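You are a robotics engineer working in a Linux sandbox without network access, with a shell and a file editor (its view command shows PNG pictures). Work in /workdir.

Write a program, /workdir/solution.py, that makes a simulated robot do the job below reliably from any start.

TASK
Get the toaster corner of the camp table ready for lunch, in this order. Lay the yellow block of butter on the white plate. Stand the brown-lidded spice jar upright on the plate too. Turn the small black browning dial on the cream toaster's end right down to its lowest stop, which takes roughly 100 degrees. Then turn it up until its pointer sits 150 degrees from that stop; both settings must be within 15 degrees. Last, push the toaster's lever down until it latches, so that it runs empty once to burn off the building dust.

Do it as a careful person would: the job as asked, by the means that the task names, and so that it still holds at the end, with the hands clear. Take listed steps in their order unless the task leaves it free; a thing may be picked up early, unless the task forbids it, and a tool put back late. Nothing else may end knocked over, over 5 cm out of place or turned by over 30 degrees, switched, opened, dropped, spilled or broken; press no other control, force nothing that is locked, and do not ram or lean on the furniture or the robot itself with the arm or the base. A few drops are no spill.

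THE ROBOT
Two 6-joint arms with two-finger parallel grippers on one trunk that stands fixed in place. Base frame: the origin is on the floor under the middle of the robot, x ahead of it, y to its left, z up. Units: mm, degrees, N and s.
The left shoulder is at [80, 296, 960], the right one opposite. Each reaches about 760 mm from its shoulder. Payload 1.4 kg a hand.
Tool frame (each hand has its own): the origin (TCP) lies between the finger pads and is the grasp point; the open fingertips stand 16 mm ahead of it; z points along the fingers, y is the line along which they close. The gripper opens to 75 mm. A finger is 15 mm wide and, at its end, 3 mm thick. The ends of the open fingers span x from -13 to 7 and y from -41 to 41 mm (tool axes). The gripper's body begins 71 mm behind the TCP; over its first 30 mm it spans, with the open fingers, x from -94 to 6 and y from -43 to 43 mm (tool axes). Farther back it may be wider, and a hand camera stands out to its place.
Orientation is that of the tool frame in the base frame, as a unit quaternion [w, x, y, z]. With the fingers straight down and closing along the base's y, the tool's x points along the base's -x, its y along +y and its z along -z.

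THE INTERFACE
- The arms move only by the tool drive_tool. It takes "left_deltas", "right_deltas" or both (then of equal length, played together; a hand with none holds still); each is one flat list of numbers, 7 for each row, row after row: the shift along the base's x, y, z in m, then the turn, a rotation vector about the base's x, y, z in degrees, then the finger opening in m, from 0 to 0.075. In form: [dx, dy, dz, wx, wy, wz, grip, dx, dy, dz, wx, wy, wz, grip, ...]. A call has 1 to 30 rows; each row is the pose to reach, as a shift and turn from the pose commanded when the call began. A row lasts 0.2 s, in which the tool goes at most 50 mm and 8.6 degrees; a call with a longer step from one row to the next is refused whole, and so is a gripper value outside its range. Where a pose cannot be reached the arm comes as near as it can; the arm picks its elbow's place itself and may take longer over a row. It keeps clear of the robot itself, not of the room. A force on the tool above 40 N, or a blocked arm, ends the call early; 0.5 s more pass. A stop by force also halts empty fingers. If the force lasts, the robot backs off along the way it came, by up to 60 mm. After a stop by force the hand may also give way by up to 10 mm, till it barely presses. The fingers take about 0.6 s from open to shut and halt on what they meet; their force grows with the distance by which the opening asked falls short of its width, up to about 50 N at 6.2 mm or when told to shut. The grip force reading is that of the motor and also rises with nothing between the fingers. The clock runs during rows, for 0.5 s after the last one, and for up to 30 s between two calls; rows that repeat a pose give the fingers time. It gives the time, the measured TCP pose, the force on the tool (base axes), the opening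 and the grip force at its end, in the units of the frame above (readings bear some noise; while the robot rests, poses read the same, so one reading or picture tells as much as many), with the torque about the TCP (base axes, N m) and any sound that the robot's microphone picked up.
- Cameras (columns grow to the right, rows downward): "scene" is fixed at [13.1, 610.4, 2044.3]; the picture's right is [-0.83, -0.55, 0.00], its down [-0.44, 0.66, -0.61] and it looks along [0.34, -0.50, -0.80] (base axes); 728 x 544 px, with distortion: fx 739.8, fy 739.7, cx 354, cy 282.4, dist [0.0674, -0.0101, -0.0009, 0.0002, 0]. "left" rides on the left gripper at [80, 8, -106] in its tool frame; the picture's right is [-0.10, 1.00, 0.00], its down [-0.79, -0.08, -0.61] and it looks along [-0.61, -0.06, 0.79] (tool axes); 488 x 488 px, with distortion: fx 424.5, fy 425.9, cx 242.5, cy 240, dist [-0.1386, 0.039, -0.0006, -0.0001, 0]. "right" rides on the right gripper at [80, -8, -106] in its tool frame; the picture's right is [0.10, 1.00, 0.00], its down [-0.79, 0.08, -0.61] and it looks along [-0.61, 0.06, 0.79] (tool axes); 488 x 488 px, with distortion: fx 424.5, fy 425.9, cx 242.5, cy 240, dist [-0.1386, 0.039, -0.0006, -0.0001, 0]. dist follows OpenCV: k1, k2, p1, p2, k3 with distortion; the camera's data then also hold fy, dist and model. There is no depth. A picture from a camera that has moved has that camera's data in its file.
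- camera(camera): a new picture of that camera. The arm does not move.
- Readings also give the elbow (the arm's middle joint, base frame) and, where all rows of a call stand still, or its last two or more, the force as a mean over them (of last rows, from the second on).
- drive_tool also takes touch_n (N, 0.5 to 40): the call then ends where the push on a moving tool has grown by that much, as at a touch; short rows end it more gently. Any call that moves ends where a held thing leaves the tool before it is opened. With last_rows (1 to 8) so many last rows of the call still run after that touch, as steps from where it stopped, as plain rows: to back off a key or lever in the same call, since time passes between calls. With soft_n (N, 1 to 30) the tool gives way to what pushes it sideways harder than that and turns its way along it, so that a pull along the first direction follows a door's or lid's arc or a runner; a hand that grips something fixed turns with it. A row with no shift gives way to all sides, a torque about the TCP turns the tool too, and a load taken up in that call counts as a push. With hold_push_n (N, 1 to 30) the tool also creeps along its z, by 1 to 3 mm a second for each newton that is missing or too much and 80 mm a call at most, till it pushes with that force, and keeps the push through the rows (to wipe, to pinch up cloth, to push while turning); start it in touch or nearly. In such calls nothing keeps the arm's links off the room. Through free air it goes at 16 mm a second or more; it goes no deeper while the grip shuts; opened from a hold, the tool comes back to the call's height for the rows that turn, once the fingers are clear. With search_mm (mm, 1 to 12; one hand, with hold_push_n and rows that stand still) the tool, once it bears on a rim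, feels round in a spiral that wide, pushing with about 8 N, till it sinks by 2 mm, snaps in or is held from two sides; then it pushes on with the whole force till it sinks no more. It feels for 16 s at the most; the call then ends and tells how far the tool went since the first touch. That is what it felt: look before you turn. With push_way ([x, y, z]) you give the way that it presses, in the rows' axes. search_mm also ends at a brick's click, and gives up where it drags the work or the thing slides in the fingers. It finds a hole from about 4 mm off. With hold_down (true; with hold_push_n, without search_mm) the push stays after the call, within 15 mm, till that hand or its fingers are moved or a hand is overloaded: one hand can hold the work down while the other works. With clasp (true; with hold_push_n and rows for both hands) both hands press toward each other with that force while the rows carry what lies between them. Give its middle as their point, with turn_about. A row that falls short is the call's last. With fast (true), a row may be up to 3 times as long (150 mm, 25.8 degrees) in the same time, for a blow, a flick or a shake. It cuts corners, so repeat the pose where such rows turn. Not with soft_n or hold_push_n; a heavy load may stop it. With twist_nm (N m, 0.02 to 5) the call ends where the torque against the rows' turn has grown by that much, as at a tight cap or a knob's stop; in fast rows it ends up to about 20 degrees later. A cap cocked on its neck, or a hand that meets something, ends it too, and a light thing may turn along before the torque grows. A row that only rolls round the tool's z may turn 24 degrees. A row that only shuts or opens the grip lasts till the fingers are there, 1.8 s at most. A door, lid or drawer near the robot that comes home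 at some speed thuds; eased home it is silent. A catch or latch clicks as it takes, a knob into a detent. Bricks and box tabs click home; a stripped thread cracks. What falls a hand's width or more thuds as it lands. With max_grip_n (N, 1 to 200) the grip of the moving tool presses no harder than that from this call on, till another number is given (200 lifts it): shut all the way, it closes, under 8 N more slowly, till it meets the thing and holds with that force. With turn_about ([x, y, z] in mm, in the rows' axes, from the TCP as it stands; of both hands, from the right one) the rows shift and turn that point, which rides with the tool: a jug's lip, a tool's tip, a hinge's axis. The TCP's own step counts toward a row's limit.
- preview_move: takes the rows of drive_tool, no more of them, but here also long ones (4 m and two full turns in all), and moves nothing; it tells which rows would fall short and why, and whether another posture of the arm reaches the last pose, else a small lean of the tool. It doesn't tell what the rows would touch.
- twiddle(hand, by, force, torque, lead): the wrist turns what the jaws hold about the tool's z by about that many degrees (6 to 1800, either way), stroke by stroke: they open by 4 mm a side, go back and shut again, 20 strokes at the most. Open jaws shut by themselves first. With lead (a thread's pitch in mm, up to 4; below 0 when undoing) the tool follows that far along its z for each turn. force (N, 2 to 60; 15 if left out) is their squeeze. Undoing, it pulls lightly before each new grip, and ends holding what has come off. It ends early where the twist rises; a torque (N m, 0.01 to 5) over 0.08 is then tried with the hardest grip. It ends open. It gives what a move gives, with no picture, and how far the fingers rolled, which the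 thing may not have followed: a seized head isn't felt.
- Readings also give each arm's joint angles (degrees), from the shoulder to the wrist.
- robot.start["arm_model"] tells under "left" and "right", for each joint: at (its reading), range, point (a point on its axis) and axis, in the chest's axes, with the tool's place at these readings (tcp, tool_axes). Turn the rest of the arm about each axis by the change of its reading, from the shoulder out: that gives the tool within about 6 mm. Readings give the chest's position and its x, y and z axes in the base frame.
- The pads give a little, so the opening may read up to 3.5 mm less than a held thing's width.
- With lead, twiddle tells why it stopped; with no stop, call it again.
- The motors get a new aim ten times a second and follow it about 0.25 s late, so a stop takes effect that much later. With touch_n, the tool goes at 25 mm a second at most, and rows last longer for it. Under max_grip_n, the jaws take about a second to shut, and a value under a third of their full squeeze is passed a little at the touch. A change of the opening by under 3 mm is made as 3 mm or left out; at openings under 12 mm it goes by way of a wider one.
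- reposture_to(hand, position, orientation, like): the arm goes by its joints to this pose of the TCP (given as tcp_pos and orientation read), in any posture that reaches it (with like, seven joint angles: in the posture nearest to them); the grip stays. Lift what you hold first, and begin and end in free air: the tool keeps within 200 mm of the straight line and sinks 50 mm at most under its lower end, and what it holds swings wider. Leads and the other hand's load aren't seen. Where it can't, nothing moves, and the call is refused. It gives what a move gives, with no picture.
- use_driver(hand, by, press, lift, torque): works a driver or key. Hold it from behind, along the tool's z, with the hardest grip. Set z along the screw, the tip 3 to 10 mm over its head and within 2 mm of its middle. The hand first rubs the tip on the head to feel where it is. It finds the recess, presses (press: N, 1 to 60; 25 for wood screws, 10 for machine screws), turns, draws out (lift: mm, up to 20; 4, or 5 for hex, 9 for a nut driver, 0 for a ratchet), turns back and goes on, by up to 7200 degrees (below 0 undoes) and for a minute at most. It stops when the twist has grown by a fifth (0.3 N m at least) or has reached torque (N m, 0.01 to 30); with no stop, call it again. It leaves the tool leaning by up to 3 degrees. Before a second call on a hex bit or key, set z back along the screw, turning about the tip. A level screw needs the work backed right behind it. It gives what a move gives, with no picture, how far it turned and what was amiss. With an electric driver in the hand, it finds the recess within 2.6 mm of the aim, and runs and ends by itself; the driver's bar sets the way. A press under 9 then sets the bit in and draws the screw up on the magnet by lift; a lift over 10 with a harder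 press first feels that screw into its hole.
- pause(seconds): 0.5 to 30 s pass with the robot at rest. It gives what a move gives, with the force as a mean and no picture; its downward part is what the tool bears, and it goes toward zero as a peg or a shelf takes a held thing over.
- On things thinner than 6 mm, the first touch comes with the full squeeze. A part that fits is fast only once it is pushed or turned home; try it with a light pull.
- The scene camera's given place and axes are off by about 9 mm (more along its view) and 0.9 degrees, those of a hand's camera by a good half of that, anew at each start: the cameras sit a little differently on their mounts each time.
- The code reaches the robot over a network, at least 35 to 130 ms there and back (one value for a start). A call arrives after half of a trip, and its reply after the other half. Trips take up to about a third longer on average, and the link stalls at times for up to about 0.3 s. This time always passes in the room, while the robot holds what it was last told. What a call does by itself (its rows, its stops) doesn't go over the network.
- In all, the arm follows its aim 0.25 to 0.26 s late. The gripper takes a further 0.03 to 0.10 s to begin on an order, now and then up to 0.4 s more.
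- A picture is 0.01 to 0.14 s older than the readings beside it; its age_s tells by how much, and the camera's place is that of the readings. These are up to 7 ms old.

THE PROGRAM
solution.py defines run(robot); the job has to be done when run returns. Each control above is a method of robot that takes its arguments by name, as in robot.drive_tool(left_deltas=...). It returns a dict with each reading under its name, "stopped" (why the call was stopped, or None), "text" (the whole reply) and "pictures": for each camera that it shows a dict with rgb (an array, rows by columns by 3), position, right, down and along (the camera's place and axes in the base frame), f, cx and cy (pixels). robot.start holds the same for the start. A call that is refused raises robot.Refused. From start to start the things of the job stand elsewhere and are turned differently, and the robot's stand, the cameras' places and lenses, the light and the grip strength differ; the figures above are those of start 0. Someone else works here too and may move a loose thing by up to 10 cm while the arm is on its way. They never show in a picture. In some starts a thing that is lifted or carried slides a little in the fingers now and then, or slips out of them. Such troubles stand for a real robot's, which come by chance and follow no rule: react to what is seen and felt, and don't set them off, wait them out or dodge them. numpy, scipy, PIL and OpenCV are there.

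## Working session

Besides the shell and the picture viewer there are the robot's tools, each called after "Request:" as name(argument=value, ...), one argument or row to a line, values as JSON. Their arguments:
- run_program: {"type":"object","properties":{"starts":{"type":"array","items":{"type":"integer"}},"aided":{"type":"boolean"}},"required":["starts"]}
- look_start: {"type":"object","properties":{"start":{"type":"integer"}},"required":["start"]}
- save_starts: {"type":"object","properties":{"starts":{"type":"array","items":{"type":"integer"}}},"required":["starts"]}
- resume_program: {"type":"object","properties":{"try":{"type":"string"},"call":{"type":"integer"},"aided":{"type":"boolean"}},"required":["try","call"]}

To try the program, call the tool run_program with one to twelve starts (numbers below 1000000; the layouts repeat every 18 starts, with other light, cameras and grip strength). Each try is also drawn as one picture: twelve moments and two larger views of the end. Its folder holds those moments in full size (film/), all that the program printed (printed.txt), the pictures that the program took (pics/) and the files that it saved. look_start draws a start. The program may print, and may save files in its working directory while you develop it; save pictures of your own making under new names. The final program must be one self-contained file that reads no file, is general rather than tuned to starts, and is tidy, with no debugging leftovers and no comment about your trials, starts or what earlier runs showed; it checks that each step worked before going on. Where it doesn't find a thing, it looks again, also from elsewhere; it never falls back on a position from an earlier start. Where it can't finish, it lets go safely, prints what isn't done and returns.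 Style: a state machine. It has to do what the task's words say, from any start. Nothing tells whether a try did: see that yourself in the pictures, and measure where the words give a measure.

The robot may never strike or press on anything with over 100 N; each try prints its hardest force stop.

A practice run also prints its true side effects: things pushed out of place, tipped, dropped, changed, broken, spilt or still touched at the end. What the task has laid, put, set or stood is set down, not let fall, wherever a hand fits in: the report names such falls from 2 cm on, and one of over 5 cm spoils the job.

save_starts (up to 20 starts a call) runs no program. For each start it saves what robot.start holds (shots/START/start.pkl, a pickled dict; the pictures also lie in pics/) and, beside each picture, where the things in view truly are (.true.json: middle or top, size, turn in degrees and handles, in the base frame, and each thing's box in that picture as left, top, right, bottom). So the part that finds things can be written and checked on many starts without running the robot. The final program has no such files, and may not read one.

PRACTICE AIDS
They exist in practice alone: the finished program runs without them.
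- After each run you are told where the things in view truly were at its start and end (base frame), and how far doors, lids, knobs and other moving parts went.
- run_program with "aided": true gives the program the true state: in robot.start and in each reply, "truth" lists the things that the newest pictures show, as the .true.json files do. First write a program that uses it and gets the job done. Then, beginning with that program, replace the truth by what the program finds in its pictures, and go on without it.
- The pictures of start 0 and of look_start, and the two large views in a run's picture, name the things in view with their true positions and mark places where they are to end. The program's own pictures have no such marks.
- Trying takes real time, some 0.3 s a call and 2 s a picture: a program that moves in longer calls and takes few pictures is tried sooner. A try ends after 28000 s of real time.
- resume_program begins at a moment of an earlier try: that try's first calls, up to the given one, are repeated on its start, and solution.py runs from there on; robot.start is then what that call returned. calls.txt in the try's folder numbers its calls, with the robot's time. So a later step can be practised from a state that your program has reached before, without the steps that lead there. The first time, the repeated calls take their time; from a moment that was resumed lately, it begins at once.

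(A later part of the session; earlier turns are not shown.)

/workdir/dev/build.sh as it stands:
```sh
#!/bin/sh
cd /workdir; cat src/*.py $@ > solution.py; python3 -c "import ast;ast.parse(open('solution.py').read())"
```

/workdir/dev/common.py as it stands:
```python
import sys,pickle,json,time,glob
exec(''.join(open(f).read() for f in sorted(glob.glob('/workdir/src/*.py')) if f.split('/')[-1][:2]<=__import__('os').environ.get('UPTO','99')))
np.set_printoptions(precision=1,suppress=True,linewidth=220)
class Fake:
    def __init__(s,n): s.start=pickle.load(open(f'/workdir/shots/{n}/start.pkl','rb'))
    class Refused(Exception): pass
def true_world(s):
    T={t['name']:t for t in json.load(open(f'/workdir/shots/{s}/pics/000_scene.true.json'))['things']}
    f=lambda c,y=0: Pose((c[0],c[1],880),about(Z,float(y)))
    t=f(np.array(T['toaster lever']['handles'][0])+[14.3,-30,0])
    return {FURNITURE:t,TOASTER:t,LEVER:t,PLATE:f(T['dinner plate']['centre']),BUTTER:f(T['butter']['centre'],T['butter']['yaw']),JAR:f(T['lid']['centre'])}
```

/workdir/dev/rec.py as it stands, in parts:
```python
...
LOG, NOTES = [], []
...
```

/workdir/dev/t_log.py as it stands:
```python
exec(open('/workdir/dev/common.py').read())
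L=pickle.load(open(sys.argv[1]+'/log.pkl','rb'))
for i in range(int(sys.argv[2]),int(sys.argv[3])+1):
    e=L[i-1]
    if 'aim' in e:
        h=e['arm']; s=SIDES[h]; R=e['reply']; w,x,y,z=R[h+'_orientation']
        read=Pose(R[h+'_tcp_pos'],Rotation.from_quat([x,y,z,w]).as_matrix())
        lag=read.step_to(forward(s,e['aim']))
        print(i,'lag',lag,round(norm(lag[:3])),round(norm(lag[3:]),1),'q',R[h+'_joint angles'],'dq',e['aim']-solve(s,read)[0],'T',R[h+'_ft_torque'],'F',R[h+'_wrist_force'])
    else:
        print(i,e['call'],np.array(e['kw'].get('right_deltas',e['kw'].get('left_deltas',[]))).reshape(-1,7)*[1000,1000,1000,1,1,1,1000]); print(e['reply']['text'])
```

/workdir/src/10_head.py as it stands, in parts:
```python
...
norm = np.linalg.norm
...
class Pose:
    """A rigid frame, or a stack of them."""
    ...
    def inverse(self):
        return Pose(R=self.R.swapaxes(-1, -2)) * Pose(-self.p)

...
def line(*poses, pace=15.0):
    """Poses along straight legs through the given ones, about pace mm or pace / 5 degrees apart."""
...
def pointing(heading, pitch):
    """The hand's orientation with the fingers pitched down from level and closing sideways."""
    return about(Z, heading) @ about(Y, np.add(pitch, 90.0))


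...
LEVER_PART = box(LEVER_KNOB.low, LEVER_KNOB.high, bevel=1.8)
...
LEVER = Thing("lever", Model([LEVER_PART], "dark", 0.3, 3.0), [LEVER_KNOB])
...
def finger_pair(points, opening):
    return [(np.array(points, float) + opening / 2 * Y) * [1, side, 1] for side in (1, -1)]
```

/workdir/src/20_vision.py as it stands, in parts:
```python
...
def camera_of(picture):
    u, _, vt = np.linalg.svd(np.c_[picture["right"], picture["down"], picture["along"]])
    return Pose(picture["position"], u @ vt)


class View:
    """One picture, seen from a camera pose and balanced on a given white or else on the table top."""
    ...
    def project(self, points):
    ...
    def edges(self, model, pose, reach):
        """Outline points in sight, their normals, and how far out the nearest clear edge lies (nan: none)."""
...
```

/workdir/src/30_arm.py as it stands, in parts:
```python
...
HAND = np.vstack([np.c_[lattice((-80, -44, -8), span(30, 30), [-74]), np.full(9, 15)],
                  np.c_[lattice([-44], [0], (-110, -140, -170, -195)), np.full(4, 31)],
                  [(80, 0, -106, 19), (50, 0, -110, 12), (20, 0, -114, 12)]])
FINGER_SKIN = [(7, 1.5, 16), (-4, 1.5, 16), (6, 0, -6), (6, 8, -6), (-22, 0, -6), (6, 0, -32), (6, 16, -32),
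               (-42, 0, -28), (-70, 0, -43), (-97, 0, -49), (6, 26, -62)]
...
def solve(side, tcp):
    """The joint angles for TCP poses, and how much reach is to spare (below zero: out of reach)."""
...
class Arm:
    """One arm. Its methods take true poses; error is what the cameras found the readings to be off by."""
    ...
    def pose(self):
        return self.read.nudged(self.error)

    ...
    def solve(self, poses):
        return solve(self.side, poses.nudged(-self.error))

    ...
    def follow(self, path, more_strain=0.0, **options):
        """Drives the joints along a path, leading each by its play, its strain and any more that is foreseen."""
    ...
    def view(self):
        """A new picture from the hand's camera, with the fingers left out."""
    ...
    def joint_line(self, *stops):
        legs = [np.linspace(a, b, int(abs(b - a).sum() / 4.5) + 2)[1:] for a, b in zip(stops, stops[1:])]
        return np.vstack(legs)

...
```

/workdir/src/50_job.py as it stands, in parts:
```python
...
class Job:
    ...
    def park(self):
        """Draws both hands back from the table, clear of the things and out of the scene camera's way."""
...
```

View /tmp/o.png

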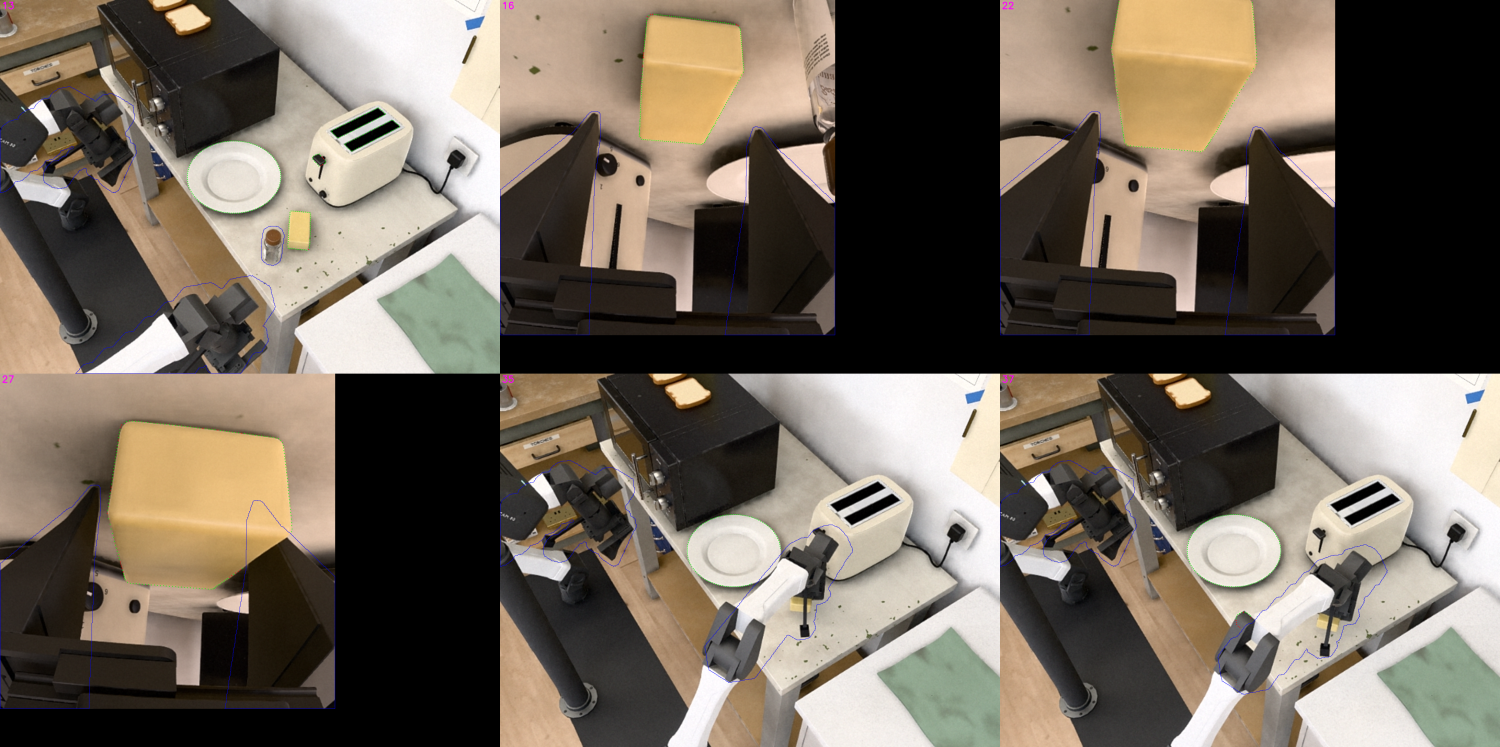

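```bash
cd /workdir; sed -n '/REACH_LEVER/,$p' runs/014_start2/notes.txt | sed 's/dq \[[^]]*\]//; s/array//g; s/  */ /g' | cut -c1-200; grep -n -B12 -A3 "TROUBLE in pick" runs/014_start2/notes.txt | sed 's/dq \[[^]]*\]//; s/array//g; s/  */ /g' | cut -c1-200
```

```text
[234] == REACH_LEVER
[236] l t450 n53 at [ 569. 43. 1095.] off [ 0.4 0.4 -4.3 -0. 0.7 -0.3] strain [ 0.2 0.1 -0.2 -0.2 0.3 -0.1] F [-3. 2. -0.] gap 75.0 0.1
[237] locate dark 1 None
[237] TROUBLE in reach_lever the lever is not in sight where it was
[237] == RECOVER
[238] l t451 n2 at [ 569. 43. 1095.] off [ 0. -0.3 1.4 -0.1 0. -0. ] strain [ 0.2 0.1 -0.2 -0.2 0.3 -0.2] F [-3. 3. -1.] gap 75.0 0.0
[239] l t453 n8 at [ 503. 48. 1137.] off [ 0.6 -0.3 0.3 0.1 -0.3 -0. ] strain [ 0.1 0.1 -0.2 0.1 0.2 0.1] F [-1. 0. -1.] gap 75.0 0.0
[239] == PARK
[241] l t464 n50 at [169. 288. 990.] off [-0.9 1.2 1.3 0.2 -0.4 0.1] strain [ 0.4 0.6 -0.1 -0.1 0. 0.3] F [ 1. -1. 1.] gap 75.0 0.2
[241] == SURVEY
[242] locate dark 3 (([660.3, 2.4, 879.8]), 0.1, [1.0, 0.96])
[242] locate bright 1 (([496.7, 214.6, 887. ]), -1.6, [0.66, 0.9])
[242] locate brown 1 (([509. , 174.9, 886.3]), -1.8, [1.0, 0.97])
[242] locate yellow 1 (([493.7, 236.4, 873.9]), 18.4, [0.88, 0.77])
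[242] == REACH_LEVER
[244] l t477 n54 at [ 569. 37. 1094.] off [-0.4 -5.2 -5. -0.1 0.6 -0.2] strain [-0.1 -0.1 0.3 -0.3 -0. -0.2] F [-6. 4. -4.] gap 75.0 0.1
[245] locate dark 1 (([685.5, 10.1, 873.7]), 0.1, [1.0, 0.73])
[245] correct left by [-24.7 -4.5 6. 0. -0.2 -0. ] error [-31.6 -17.3 7. -2. 0.6 3. ]
[246] l t479 n5 at [ 615. 40. 1080.] off [ 0.7 1.3 2.2 -0. -0.1 -0.3] strain [ 0.2 0. 0.1 -0.1 0.4 0.1] F [-13. 6. -6.] gap 0.0 34.7
[247] l t480 n4 at [ 633. 36. 1065.] off [-3.3 -0.9 1.5 -0.2 0.1 -0.3] strain [ 0. 1.1 -1.4 0.3 0.6 0. ] F [-13. 5. -5.] gap 0.0 34.5
[248] l t481 n1 at [ 633. 36. 1059.] off [-3.7 -0.4 -4.1 0.6 1.6 -0.1] strain [-0.1 0.4 0.2 -2.3 0.6 -0.1] F [-17. 7. -4.] gap 0.0 34.6
[249] l t482 n2 at [ 633. 33. 1060.] off [-3.9 -3.1 -3. 0.4 0.8 -0.3] strain [-0.6 0.4 0.2 -3.3 0.5 -0.2] F [ 9. -7. 5.] gap 0.0 34.7
[250] l t482 n1 at [ 633. 33. 1060.] off [-3.6 -3.2 -3.1 0.2 0.7 -0.5] strain [-0.9 0.7 -0.5 -3.6 0.7 -0.2] F [-3. -2. 2.] gap 0.0 34.8
[250] == PRESS_LEVER
[251] l t484 n2 at [ 634. 33. 1059.] off [-3.1 -3.6 8.4 -0. -0. -0.7] strain [-1.2 0.8 1.2 -5.3 1.1 -0.1] F [ 4. -6. 7.] gap 0.0 35.0
[252] l t485 n3 at [ 634. 33. 1059.] off [-2.9 -3.9 11.2 -1. -1.2 -0.7] strain [-1.5 2.4 -0.2 -4. 1.5 -0.3] F [ 2. -6. 8.] gap 0.0 34.5
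[253] l t486 n3 at [ 634. 33. 1057.] off [-2.5 -3.7 10.4 -0.5 -0.5 -0.5] strain [-1.8 2.9 0.9 -4.9 1.8 -0.4] F [-20. 4. 3.] gap 0.0 34.8
[254] l t487 n3 at [ 636. 31. 1050.] off [-0.9 -5.6 4.8 -0.5 -0.9 -0.7] strain [-2.2 3.4 0.2 -3.7 2.1 -0.3] F [-23. 4. 3.] gap 0.0 34.2
[255] l t489 n3 at [ 641. 32. 1048.] off [ 4.2 -4.1 9.7 -1.1 -2.1 -0.2] strain [-2.4 3.5 0.4 -1.6 2.2 -0.4] F [-9. -2. 8.] gap 0.0 34.8
[256] l t490 n3 at [ 640. 36. 1041.] off [ 3.7 -0.1 5.8 -0.6 -1.4 0.3] strain [-2.3 3.5 0.7 -0.3 1.9 -0.4] F [-16. 1. 6.] gap 0.0 34.5
[257] l t491 n3 at [ 640. 36. 1042.] off [ 3.4 -0.5 12.5 -0.7 -1.8 0. ] strain [-2.2 3.7 1.6 0.5 1.9 -0.2] F [-4. -3. 8.] gap 0.0 34.8
[258] l t492 n3 at [ 639. 36. 1036.] off [ 2.5 -0.1 5.9 -0.8 -1. 0.1] strain [-2.1 3.9 1.7 1.4 2. -0.5] F [-7. -2. 10.] gap 0.0 34.8
[259] l t493 n3 at [ 638. 36. 1027.] off [ 1.7 -0.5 2.9 -0.2 -0.8 0.3] strain [-2.2 3.9 1.6 2.3 1.6 -0.5] F [-7. -2. 11.] gap 0.0 34.7
[260] l t494 n3 at [ 639. 36. 1025.] off [ 1.9 -1. 10. -0.7 -1.4 -0.1] strain [-2.2 4.4 1.9 3. 1.8 -0.4] F [-13. -0. 8.] gap 0.0 35.2
[261] TROUBLE in follow the left arm was stopped: stopped in row 18 (left hand): the force on the tool passed its limit at 93 N (the readings are from after the stop); the commanded pose is now the me
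[261] TROUBLE in press_lever the left arm was stopped: stopped in row 18 (left hand): the force on the tool passed its limit at 93 N (the readings are from after the stop); the commanded pose is now t
[261] == RECOVER
[262] l t500 n2 at [631. 36. 983.] off [-4.3 0.9 -6.5 0.7 1.6 -0.3] strain [-0. 0.1 -0.3 -1.5 0.2 0. ] F [-1. -0. 0.] gap 75.0 0.1
[263] l t502 n8 at [ 569. 45. 1019.] off [ 5.4 3.8 -6.6 0.2 -0.3 0.8] strain [ 0.4 -0.9 -0.6 -0. -0.2 0.2] F [ 3. -2. -1.] gap 75.0 0.1
[263] == PARK
[265] l t514 n55 at [146. 284. 989.] off [ 0.7 1.8 -5.5 0.7 -0.7 -0.7] strain [ 0.3 -0. -2.2 1.4 -0.7 0.9] F [ 1. -1. 3.] gap 75.0 0.1
[265] == CHECK_LEVER
[266] locate dark 1 None
[266] locate dark 1 (([668.5, 4.3, 805.4]), 0.1, [1.0, 0.76])
54-[39] locate brown 1 (([ 442.7, -172. , 884.1]), -0.4, [1.0, 0.96])
55-[39] locate yellow 1 (([485. , 16.2, 874. ]), 20.7, [1.0, 0.97])
56-[39] == PICK butter left 20 goal [493.9 239.6 886. ]
57-[41] l t101 n58 at [430. 5. 958.] off [-0.2 -3.9 -4.3 0.2 0.3 -0.4] strain [ 0. -0.1 0.2 -0.2 0.1 0.3] F [-5. 5. -1.] gap 75.0 0.1
58-[42] locate yellow 1 (([487.7, 17.6, 874.3]), 20.2, [1.0, 0.82])
59-[42] correct left by [0.2 1.5 8.5 0.2 2.9 0.6] error [-12.5 -20.2 4.6 -1.2 2. 3.4]
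60-[43] l t102 n2 at [436. 10. 955.] off [-1.1 -0.1 0. 0.1 0.3 0. ] strain [-0.1 -0.2 0.3 -0.6 0.1 -0. ] F [ 6. -7. 2.] gap 75.0 0.1
61-[44] l t103 n4 at [459. 15. 927.] off [ 0.1 0.5 -0.8 -0.3 -0.1 0.1] strain [-0. -0. -0.2 -0. 0.2 -0.1] F [-1. 0. 2.] gap 75.0 0.1
62-[45] locate yellow 1 (([484.2, 20.9, 881.7]), 21.1, [0.97, 0.68])
63-[45] correct left by [-1.2 -0.5 -1.9 -0.7 -0.5 -0.5] error [-13.7 -20.6 2.8 -1.8 1.4 2.9]
64-[46] l t104 n3 at [480. 18. 907.] off [ 2. 0.2 2. -0.3 -0.2 0.2] strain [ 0.1 -0.1 0. 0. 0.1 -0.3] F [-5. 3. 0.] gap 75.0 0.0
65-[47] locate yellow 1 None
66:[47] TROUBLE in pick the butter is not in sight where it was
67-[47] == RECOVER
68-[48] l t106 n2 at [480. 18. 907.] off [ 0.5 0.5 1. -0.1 0.1 -0.1] strain [ 0.1 -0. -0.1 0.1 0.3 -0.2] F [-5. 2. -1.] gap 75.0 0.0
69-[49] l t108 n9 at [432. 9. 973.] off [-0.2 0.1 -1. 0.4 -0.1 -0.3] strain [ 0.1 0. -0.4 0.5 0.1 0.3] F [ 4. -3. -1.] gap 75.0 0.0
```

```bash
cd /workdir; cat > dev/t_hand.py <<'EOF'
exec(open('/workdir/dev/common.py').read())
# zoomed start pictures of the hands with the model
tiles=[]
for s,h in [(0,'right'),(1,'right'),(3,'right'),(5,'right'),(8,'left'),(10,'right'),(12,'right'),(13,'left')]:
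    r=Fake(s); a=Arm(r,h); pic=r.start['pictures']['scene']; v=View(pic,camera_of(pic))
    c=v.project(a.pose([(-30,0,-70)]))[0]; S=5; w=48
    M=np.array([[S,0,S*(w-c[0])],[0,S,S*(w-c[1])]]); im=cv2.warpAffine((255*(np.asarray(pic['rgb'])/255)**.45).astype(np.uint8),M,(2*w*S,2*w*S),flags=cv2.INTER_CUBIC)
    f=lambda P:[tuple(((q-c+w)*S).astype(int)) for q in v.project(a.pose(P))]
    for q in f(np.vstack(finger_pair(FINGER_SKIN,75))): cv2.circle(im,q,2,(255,0,0),-1)
    for q in f(HAND[:,:3]): cv2.circle(im,q,2,(0,255,0),-1)
    tiles.append(im)
cv2.imwrite('/tmp/o.png',np.vstack([np.hstack(tiles[:4]),np.hstack(tiles[4:])])[...,::-1])
EOF
python3 dev/t_hand.py
```

```text
(no output)
```

View /tmp/o.png

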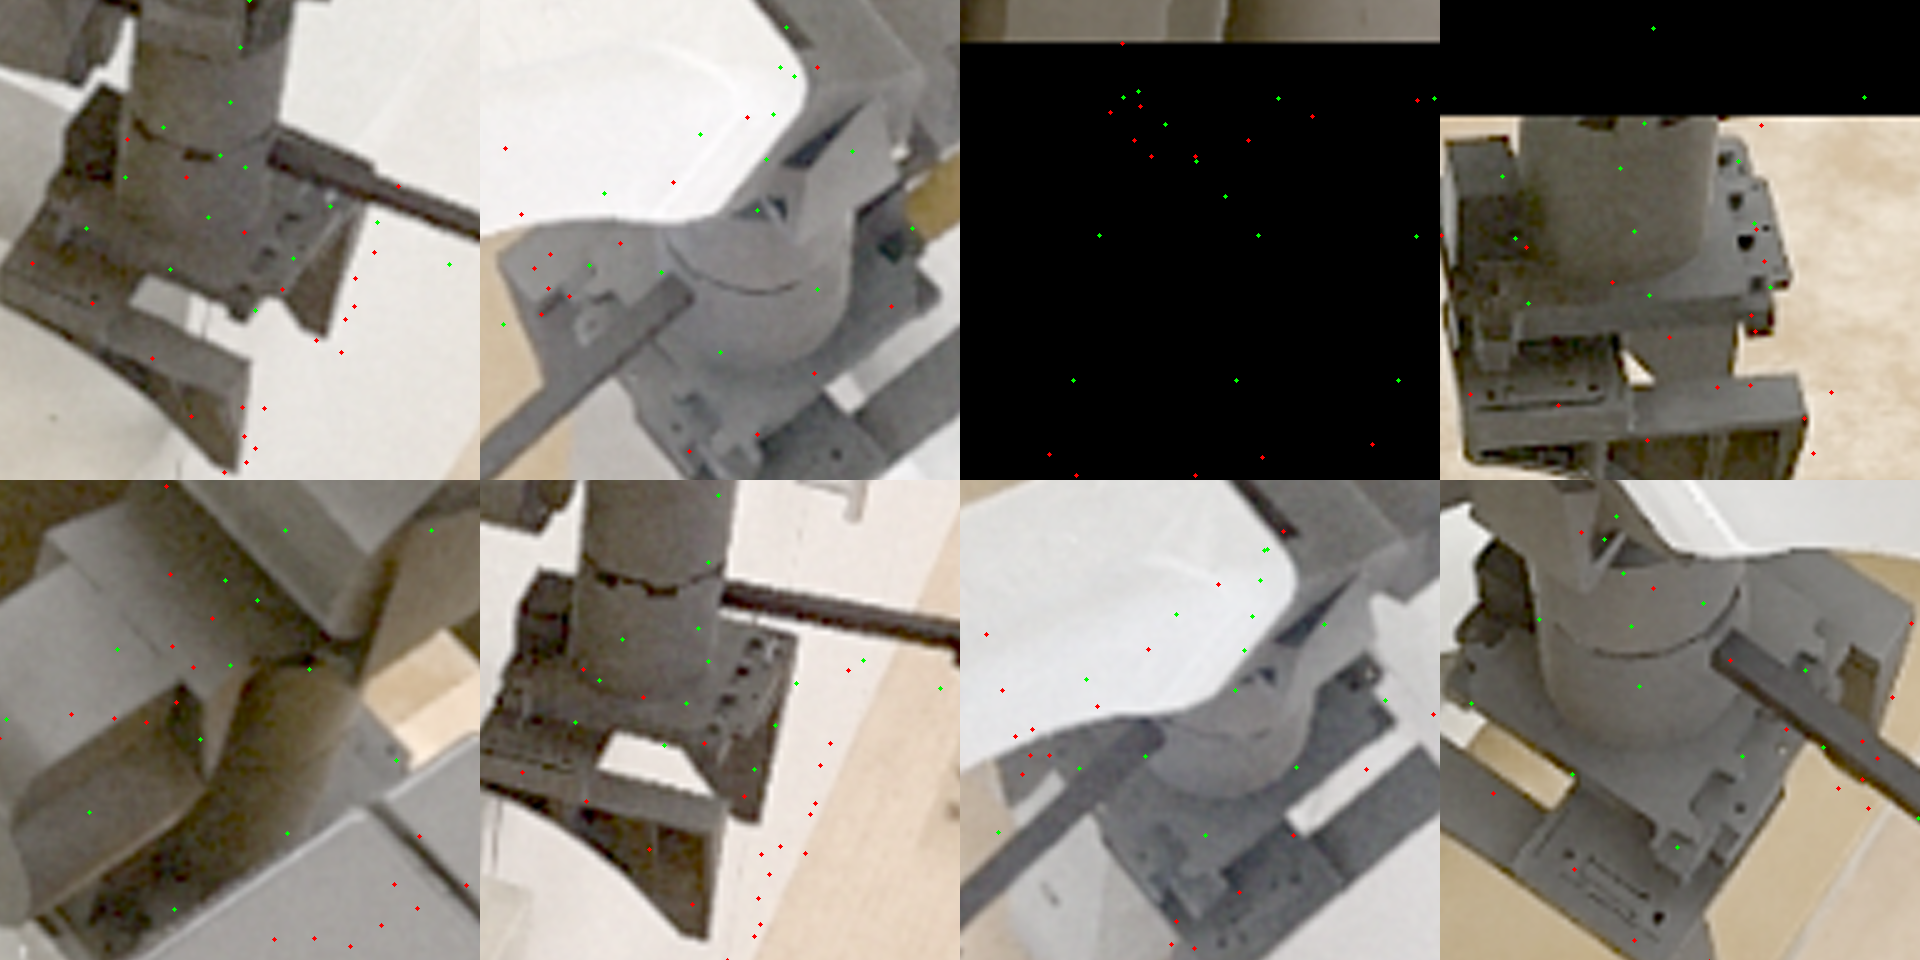

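```bash
cd /workdir; COLS=3 python3 dev/overlay.py runs/014_start2 /tmp/o.png 237 245 47; for r in 014_start0 014_start7 013_start4; do grep -A4 "REACH_LEVER" runs/$r/notes.txt | grep -E "locate|correct"; done; COLS=3 python3 dev/overlay.py runs/014_start1 /tmp/o2.png 37 56 93 121 149 53
```

```text
[180]   locate dark 1 (array([633.1, -29.2, 877.1]), -0.7, [1.0, 0.86])
[180]   correct right by [-6.1  1.6  3.  -0.1  0.   0. ] error [ 7.9 -4.  -8.4 -2.2  1.   0.2]
[153]   locate dark 1 (array([730.9, -78.2, 881.9]), 0.9, [1.0, 0.95])
[153]   correct right by [-13.5  -2.   -1.9   0.1  -0.   -0. ] error [-21.6  -2.3   5.    0.5  -2.6   1.2]
[182]   locate dark 1 (array([689.5,  28.6, 877.3]), 0.4, [1.0, 0.84])
[182]   correct left by [-13.7   5.2   2.3  -0.   -0.2  -0. ] error [-2.5 20.  -1.3  4.1  0.1 -1. ]Traceback (most recent call last):
  File "/workdir/dev/overlay.py", line 5, in <module>
    e=L[i-1]; pic=list(e['reply']['pictures'].values())[0]; S=2 if pic['rgb'].shape[1]<600 else 2
                  ~~~~~~~~~~~~~~~~~~~~~~~~~~~~~~~~~~~~~^^^
IndexError: list index out of range
```

View /tmp/o.png

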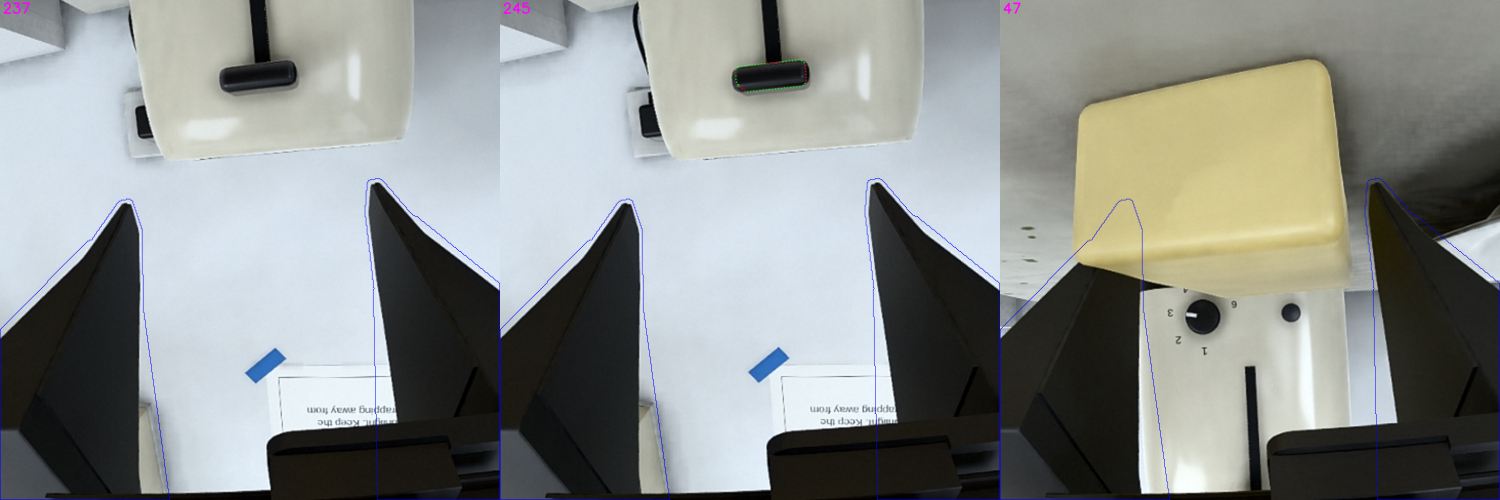

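View /tmp/o2.png

```text
The path /tmp/o2.png does not exist. Please provide a valid path.
```

```bash
cd /workdir; python3 dev/t_log.py runs/014_start2 258 263 | cut -c1-260; python3 - <<'EOF'
exec(open('/workdir/dev/common.py').read())
L=pickle.load(open('/workdir/runs/014_start1/log.pkl','rb'))
print([(i+1,list(e['reply']['pictures'])) for i,e in enumerate(L) if e['call']=='camera' and 30<i<160])
EOF
```

```text
258 lag [  1.9  29.1 -72.5   4.6   7.4   3.3] 78 9.3 q [25.8, 46.5, 0.0, 51.7, 16.4, 107.2, 6.2] dq [-1.9  4.6  2.2  1.8  1.7 -0.2] T [0.0, 0.0, -0.09] F [-7.4, -2.0, 10.1]
259 lag [  1.4  31.  -72.1   5.1   7.3   3.3] 79 9.5 q [26.0, 46.5, 0.0, 53.6, 14.9, 107.6, 5.9] dq [-2.   4.6  2.1  1.8  1.9 -0.7] T [-0.03, -0.03, -0.1] F [-6.8, -1.9, 11.3]
260 lag [ -0.6  34.5 -75.2   5.2   8.3   3.4] 83 10.3 q [25.9, 45.8, 0.0, 55.6, 12.8, 107.1, 5.8] dq [-2.3  4.5  2.4  2.6  1.5 -0.6] T [-0.08, -0.13, 0.07] F [-12.9, -0.1, 8.2]
261 drive_tool [[  -3.     1.4   -7.1    1.     2.1    0.7    0. ]
 [  -4.8    2.9  -14.5    1.1    2.4    0.8    0. ]
 [  -5.9    4.   -18.1    1.2    2.6    0.9    0. ]
 [  -7.1    5.2  -22.5    1.4    2.8    1.     0. ]
 [  -8.3    6.4  -27.9    1.6    3.2    1.     0. ]
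 [  -9.6    7.7  -34.1    1.8    3.6    1.1    0. ]
 [ -11.1    9.   -41.1    2.1    4.2    1.2    0. ]
 [ -12.7   10.3  -48.8    2.3    4.7    1.2    0. ]
 [ -14.4   11.7  -57.3    2.7    5.4    1.3    0. ]
 [ -16.1   13.1  -64.8    2.9    5.9    1.4    0. ]
 [ -17.6   14.5  -70.5    3.1    6.3    1.5    0. ]
 [ -19.2   15.8  -76.3    3.4    6.7    1.5    0. ]
 [ -20.8   17.1  -82.     3.6    7.1    1.6    0. ]
 [ -22.5   18.5  -87.8    3.8    7.6    1.7    0. ]
 [ -24.9   20.9  -93.     4.2    8.4    1.8    0. ]
 [ -27.4   23.3  -98.2    4.7    9.3    2.     0. ]
 [ -29.9   25.7 -103.4    5.1   10.1    2.1    0. ]
 [ -32.5   28.1 -108.4    5.5   11.     2.3    0. ]
 [ -35.1   30.5 -113.5    6.    11.8    2.4    0. ]
 [ -37.8   33.  -118.4    6.4   12.7    2.5    0. ]
 [ -37.8   33.  -118.4    6.4   12.7    2.5    0. ]
 [ -37.8   33.  -118.4    6.4   12.7    2.5    0. ]
 [ -23.5   21.7  -80.5    4.3    8.4    2.     0. ]
 [ -15.1   13.8  -52.9    2.6    5.2    1.5    0. ]
 [  -8.5    6.5  -30.8    1.2    2.5    1.     0. ]
 [  -2.6   -0.4   -8.2   -0.1   -0.2    0.5    0. ]
 [   2.3   -7.1   14.9   -1.5   -2.9    0.     0. ]
 [   6.4  -13.5   38.4   -2.9   -5.6   -0.5    0. ]
 [   9.6  -19.5   61.5   -4.3   -8.2   -1.     0. ]
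 [  12.1  -25.3   83.    -5.6  -10.6   -1.5    0. ]]
time: 498.4
left_tcp_pos: [666.7, 52.6, 982.7]
left_orientation: [0.547, 0.062, 0.835, -0.021]
left_wrist_force: [0.0, -1.9, 1.5]
left_ft_torque: [-0.02, -0.1, 0.0]
left_opening: 0.0
left_finger_force: 0.1
left_joint angles: [26.3, 45.7, 0.0, 63.5, 5.8, 108.1, 6.2]
left_elbow: [247.1, 206.9, 1145.1]
right_tcp_pos: [175.0, -300.1, 986.8]
right_orientation: [0.142, 0.002, 0.99, 0.001]
right_wrist_force: [1.0, -0.6, 0.0]
right_ft_torque: [0.04, 0.0, 0.0]
right_opening: 41.4
right_finger_force: 0.1
right_joint angles: [-0.4, -40.9, 0.0, 128.5, 76.0, 89.7, -0.1]
right_elbow: [-93.0, -298.9, 1160.1]
left joints allow a turn about the tool's z of: [120.0, -110.0]
chest position: [0.0, -0.1, 960.1]
chest axes: [[1.0, 0.0, 0.0], [0.0, 1.0, 0.0], [0.0, 0.0, 1.0]]
stops so far: 1, the hardest at 93 N
stopped in row 18 (left hand): the force on the tool passed its limit at 93 N (the readings are from after the stop); the commanded pose is now the measured one
262 lag [ 4.3 -0.9  6.5 -0.7 -1.6  0.3] 8 1.7 q [26.4, 45.7, 0.0, 63.6, 7.5, 107.9, 6.2] dq [-0.   0.1 -0.3 -1.5  0.2  0. ] T [-0.04, -0.02, 0.04] F [-1.4, -0.3, 0.3]
263 lag [-4.5 -4.4 14.9 -0.9 -1.1 -0.3] 16 1.5 q [29.0, 29.9, 0.0, 81.4, 5.7, 111.1, 7.6] dq [ 0.6 -1.6 -0.1  0.4  0.1  0.4] T [0.02, -0.11, -0.04] F [3.2, -2.2, -1.1]
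[(35, ['scene']), (37, ['scene']), (39, ['scene']), (40, ['right']), (50, ['scene']), (52, ['right']), (55, ['right']), (59, ['right']), (62, ['right']), (64, ['right']), (68, ['scene']), (70, ['scene']), (71, ['right']), (81, ['scene']), (83, ['right']), (86, ['right']), (89, ['left']), (92, ['left']), (97, ['left']), (100, ['left']), (102, ['left']), (106, ['scene']), (108, ['scene']), (109, ['left']), (118, ['scene']), (120, ['right']), (124, ['right']), (129, ['scene']), (131, ['right']), (134, ['right']), (137, ['left']), (140, ['left']), (143, ['scene']), (145, ['right']), (148, ['right']), (152, ['right']), (157, ['scene']), (159, ['right'])]
```

```bash
cd /workdir; COLS=3 python3 dev/overlay.py runs/014_start1 /tmp/o2.png 37 55 92 120 148 52; cat > dev/t_knob.py <<'EOF'
exec(open('/workdir/dev/common.py').read())
tiles=[]; items=[]
for run in sorted(glob.glob('/workdir/runs/01[34]*')):
    L=pickle.load(open(run+'/log.pkl','rb'))
    for i,e in enumerate(L):
        for parts,col,con,pose,cam,hid in e.get('fits',[]):
            if col=='dark' and pose and 'scene' not in e['reply']['pictures'] and len(parts) in (1,4):
                pic=list(e['reply']['pictures'].values())[0]; v=View(pic,Pose(*cam),e.get('white')); P=Pose(*pose)
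                c=v.project(P([LEVER_PART.mean(0)]))[0]; d=norm(P([LEVER_PART.mean(0)])[0]-v.camera.p); S=d/55; w=150
                M=np.array([[S,0,w-S*c[0]],[0,S,100-S*c[1]]]); im=cv2.warpAffine((255*(np.asarray(pic['rgb'])/255)**.6).astype(np.uint8),M,(2*w,200),flags=cv2.INTER_CUBIC)
                pts,n,dd=v.edges(LEVER.model,P,3.0)
                for q in v.project(P(pts)): cv2.circle(im,tuple((S*(q-c)+[w,100]).round().astype(int)),1,(0,255,0),-1)
                cv2.putText(im,f'{run[-6:]} {i+1} {d:.0f}',(3,14),0,.45,(255,0,255)); tiles.append(im)
while len(tiles)%5: tiles.append(0*tiles[0])
cv2.imwrite('/tmp/o.png',np.vstack([np.hstack(tiles[k:k+5]) for k in range(0,len(tiles),5)])[...,::-1])
EOF
python3 dev/t_knob.py
```

```text
(no output)
```

View /tmp/o.png

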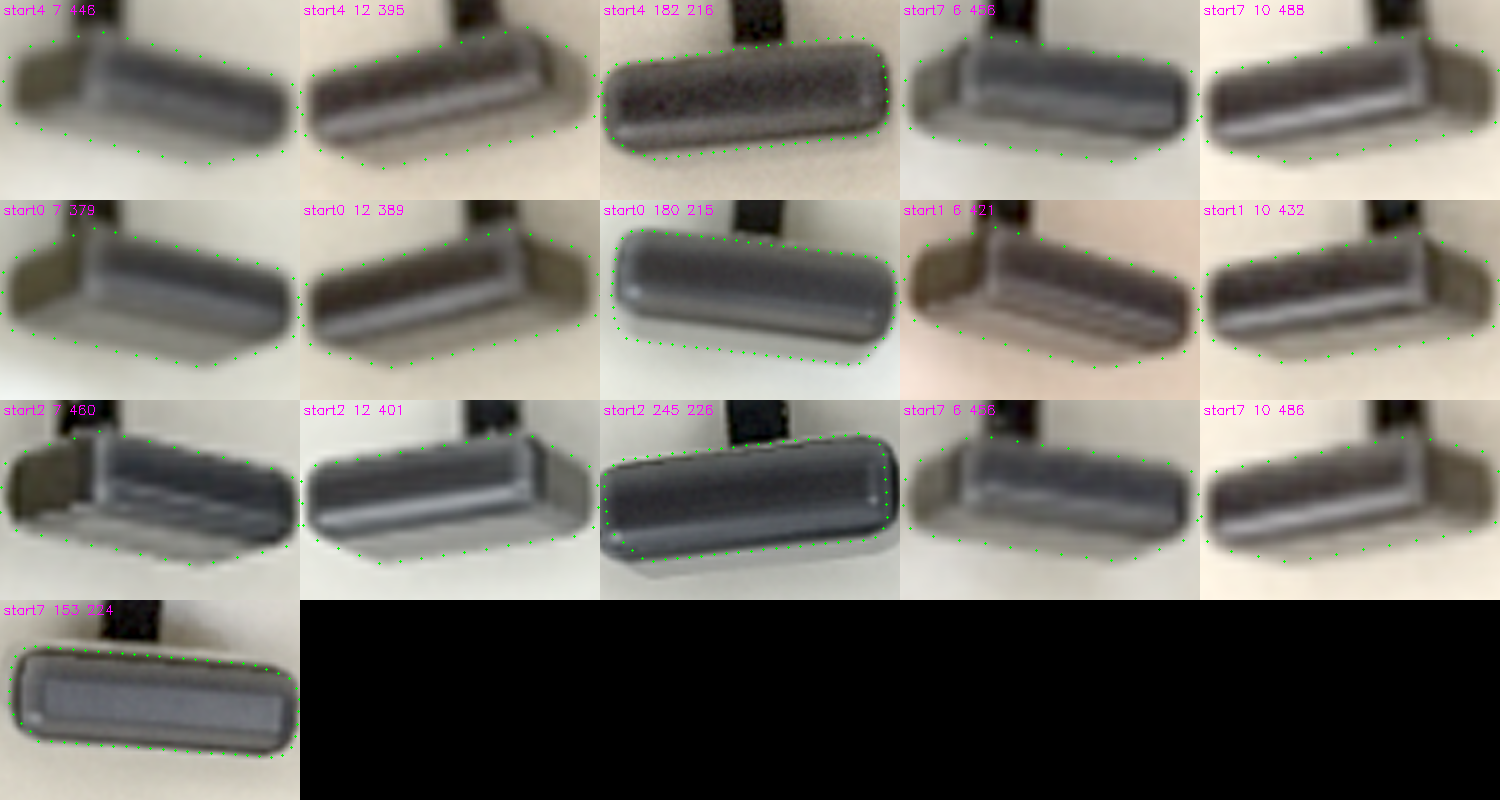

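View /tmp/o2.png

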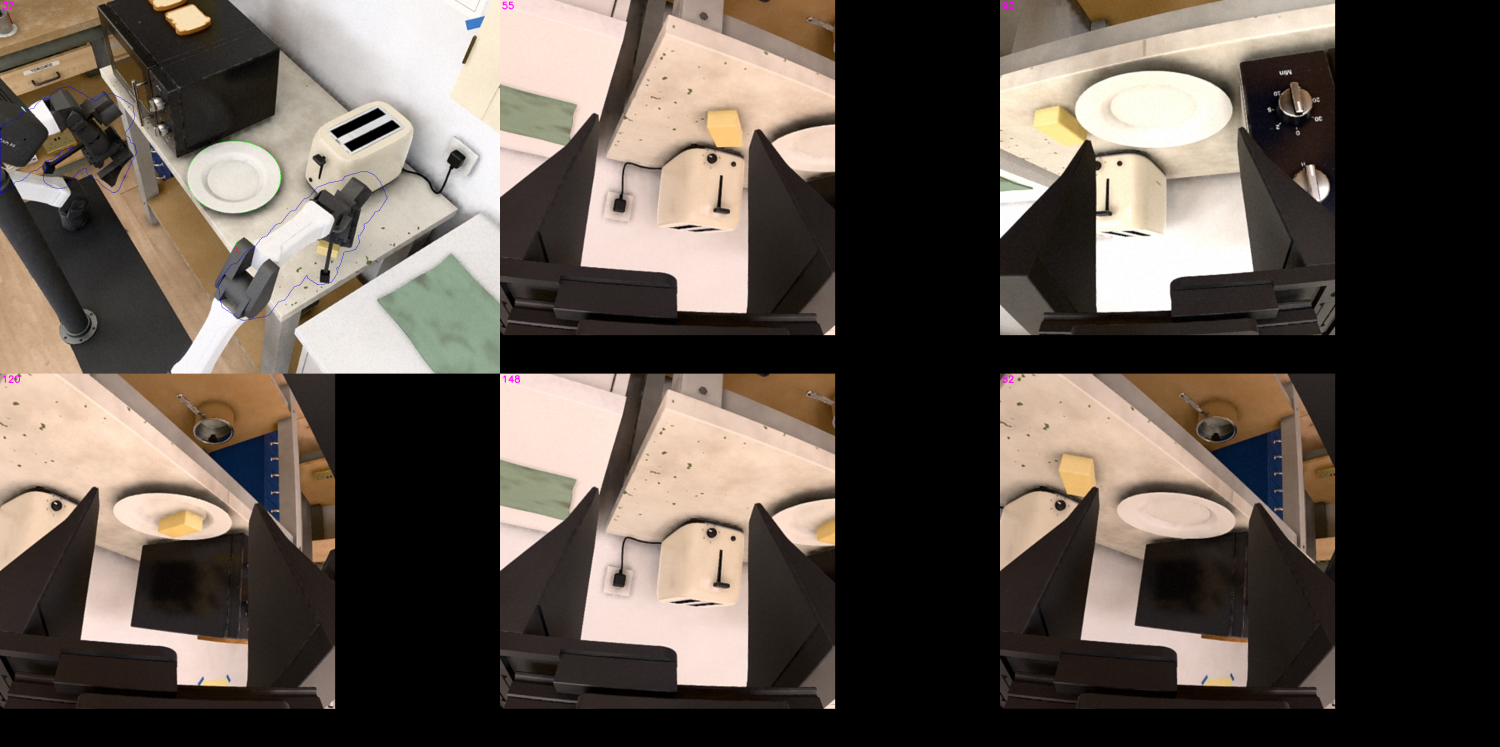

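```bash
cd /workdir; cat > dev/x_shape.py <<'EOF'
def experiment(job):
    job.park()
    r, l = job.arms
    R = pointing(-90, 37.6); cam = np.array([330, 190, 1150.0])
    l.follow(l.joint_line(l.joints, l.solve(Pose(cam - R @ (80, 8, -106), R))[0]))
    l.view()
    for heading, opening in ((0, 75), (90, 75), (-90, 75), (90, 0), (45, 75)):
        r.opening = opening
        r.follow(r.joint_line(r.joints, r.solve(Pose((330, -130, 1070), pointing(heading, 90)))[0]))
        r.follow([r.joints] * 4)
        v = l.view(); LOG[-1].update(other=(r.read.p, r.read.R), ogap=r.gap)
EOF
dev/build.sh dev/rec.py dev/x_shape.py
```

```text
(no output)
```

Request:
run_program(
  starts=[0],
  aided=true,
)

```text
start 0: the program ran to its end; ended at 71 s after 25 calls; force stops 0; side effects: none; picture: runs/015_start0/film.png
truly, at the start (base frame, mm): butter middle [467.0, -68.0, 898.0], turned -169.0 degrees; dinner plate middle [460.0, 180.0, 892.0], turned 180.0 degrees; spice jar middle [463.0, -194.0, 930.0], turned -106.0 degrees; toaster browning dial middle [612.0, -30.0, 918.0], turned to 100.0 degrees (shut 0.0, open 250.0); toaster lever middle [721.0, 0.0, 1006.0], slid to -0.0 (shut 0.0, open 76.0); microwave power dial middle [330.0, 377.0, 1074.0], turned to 180.0 degrees (shut 0.0, open 180.0); microwave timer dial middle [330.0, 377.0, 977.0], turned to 0.0 degrees (shut 0.0, open 300.0); lid middle [463.0, -194.0, 974.0], turned -106.0 degrees; toaster cancel button middle [615.0, 30.0, 918.0], slid to -0.0 (shut 0.0, open 2.0); slice of bread middle [580.0, 481.0, 1157.0]; microwave door middle [358.0, 606.0, 1021.0], turned to 0.0 degrees (shut 0.0, open 100.0); toaster middle [752.0, 0.0, 975.0], turned -90.0 degrees; green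 hand towel middle [639.0, -522.0, 913.0], its own corners [[768.0, -349.0, 913.0], [526.0, -346.0, 913.0], [517.0, -687.0, 913.0], [760.0, -690.0, 913.0]], 100% lying open
truly, at the end (base frame, mm): dinner plate middle [460.0, 180.0, 892.0], turned 180.0 degrees; spice jar middle [463.0, -194.0, 930.0], turned -106.0 degrees; toaster browning dial middle [612.0, -30.0, 918.0], turned to 100.0 degrees (shut 0.0, open 250.0); toaster lever middle [721.0, 0.0, 1006.0], slid to -0.0 (shut 0.0, open 76.0); lid middle [463.0, -194.0, 974.0], turned -106.0 degrees; microwave power dial middle [330.0, 377.0, 1074.0], turned to 180.0 degrees (shut 0.0, open 180.0); microwave timer dial middle [330.0, 377.0, 977.0], turned to 0.0 degrees (shut 0.0, open 300.0); toaster cancel button middle [615.0, 30.0, 918.0], slid to -0.0 (shut 0.0, open 2.0)
truly, parts that move: toaster browning dial turns from 0 (shut) to 250 (open) degrees: 100 at the start, 100 to 100 on the way, 100 at the end; toaster lever slides from 0 (shut) to 76 (open) mm: -0 at the start, -0 to -0 on the way, -0 at the end; microwave power dial turns from 0 (shut) to 180 (open) degrees: 180 at the start, 180 to 180 on the way, 180 at the end; microwave timer dial turns from 0 (shut) to 300 (open) degrees: 0 at the start, 0 to 0 on the way, 0 at the end; toaster cancel button slides from 0 (shut) to 2 (open) mm: -0 at the start, -0 to -0 on the way, -0 at the end; microwave door turns from 0 (shut) to 100 (open) degrees: 0 at the start, 0 to 0 on the way, 0 at the end
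```

```bash
cd /workdir; cat > dev/t_shape.py <<'EOF'
exec(open('/workdir/dev/common.py').read())
L=pickle.load(open('/workdir/runs/015_start0/log.pkl','rb')); ims=[]
for e in [e for e in L if 'other' in e][:4]:
    pic=list(e['reply']['pictures'].values())[0]; v=View(pic,Pose(*e['camera'])); H=Pose(*e['other'])
    c=H.inverse()([v.camera.p])[0]; print(c)
    a,b=np.meshgrid(np.arange(-130,110,1/3),np.arange(40,-220,-1/3))
    side=abs(c[1])>abs(c[0])
    P=np.stack([a,0*a+np.sign(c[1])*45,b],-1) if side else np.stack([0*a+(6 if c[0]>0 else -94),a+10,b],-1)
    px=v.project(P@H.R.T+H.p).astype(np.float32)
    im=cv2.remap((255*(np.asarray(pic['rgb'])/255)**.45).astype('uint8')[...,::-1],px,None,cv2.INTER_CUBIC).copy()
    o=0 if side else 10
    for k in range(-120,120,20):
        x=int((k-o+130)*3); cv2.line(im,(x,0),(x,780),(0,255,0) if k else (0,0,255),1); cv2.putText(im,str(k),(x,10),0,.35,(0,0,255))
    for k in range(-200,40,20):
        cv2.line(im,(0,int((40-k)*3)),(720,int((40-k)*3)),(0,255,0) if k else (0,0,255),1); cv2.putText(im,str(k),(0,int((40-k)*3)),0,.35,(0,0,255))
    ims.append(im)
cv2.imwrite('/tmp/o.png',np.vstack([np.hstack(ims[:2]),np.hstack(ims[2:])]))
EOF
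python3 dev/t_shape.py
```

```text
[-65.7 419.8 -57.9]
[-316.   -53.  -135.6]
[ 100.5  301.1 -152.3]
[-362.  -100.7 -108.6]
```

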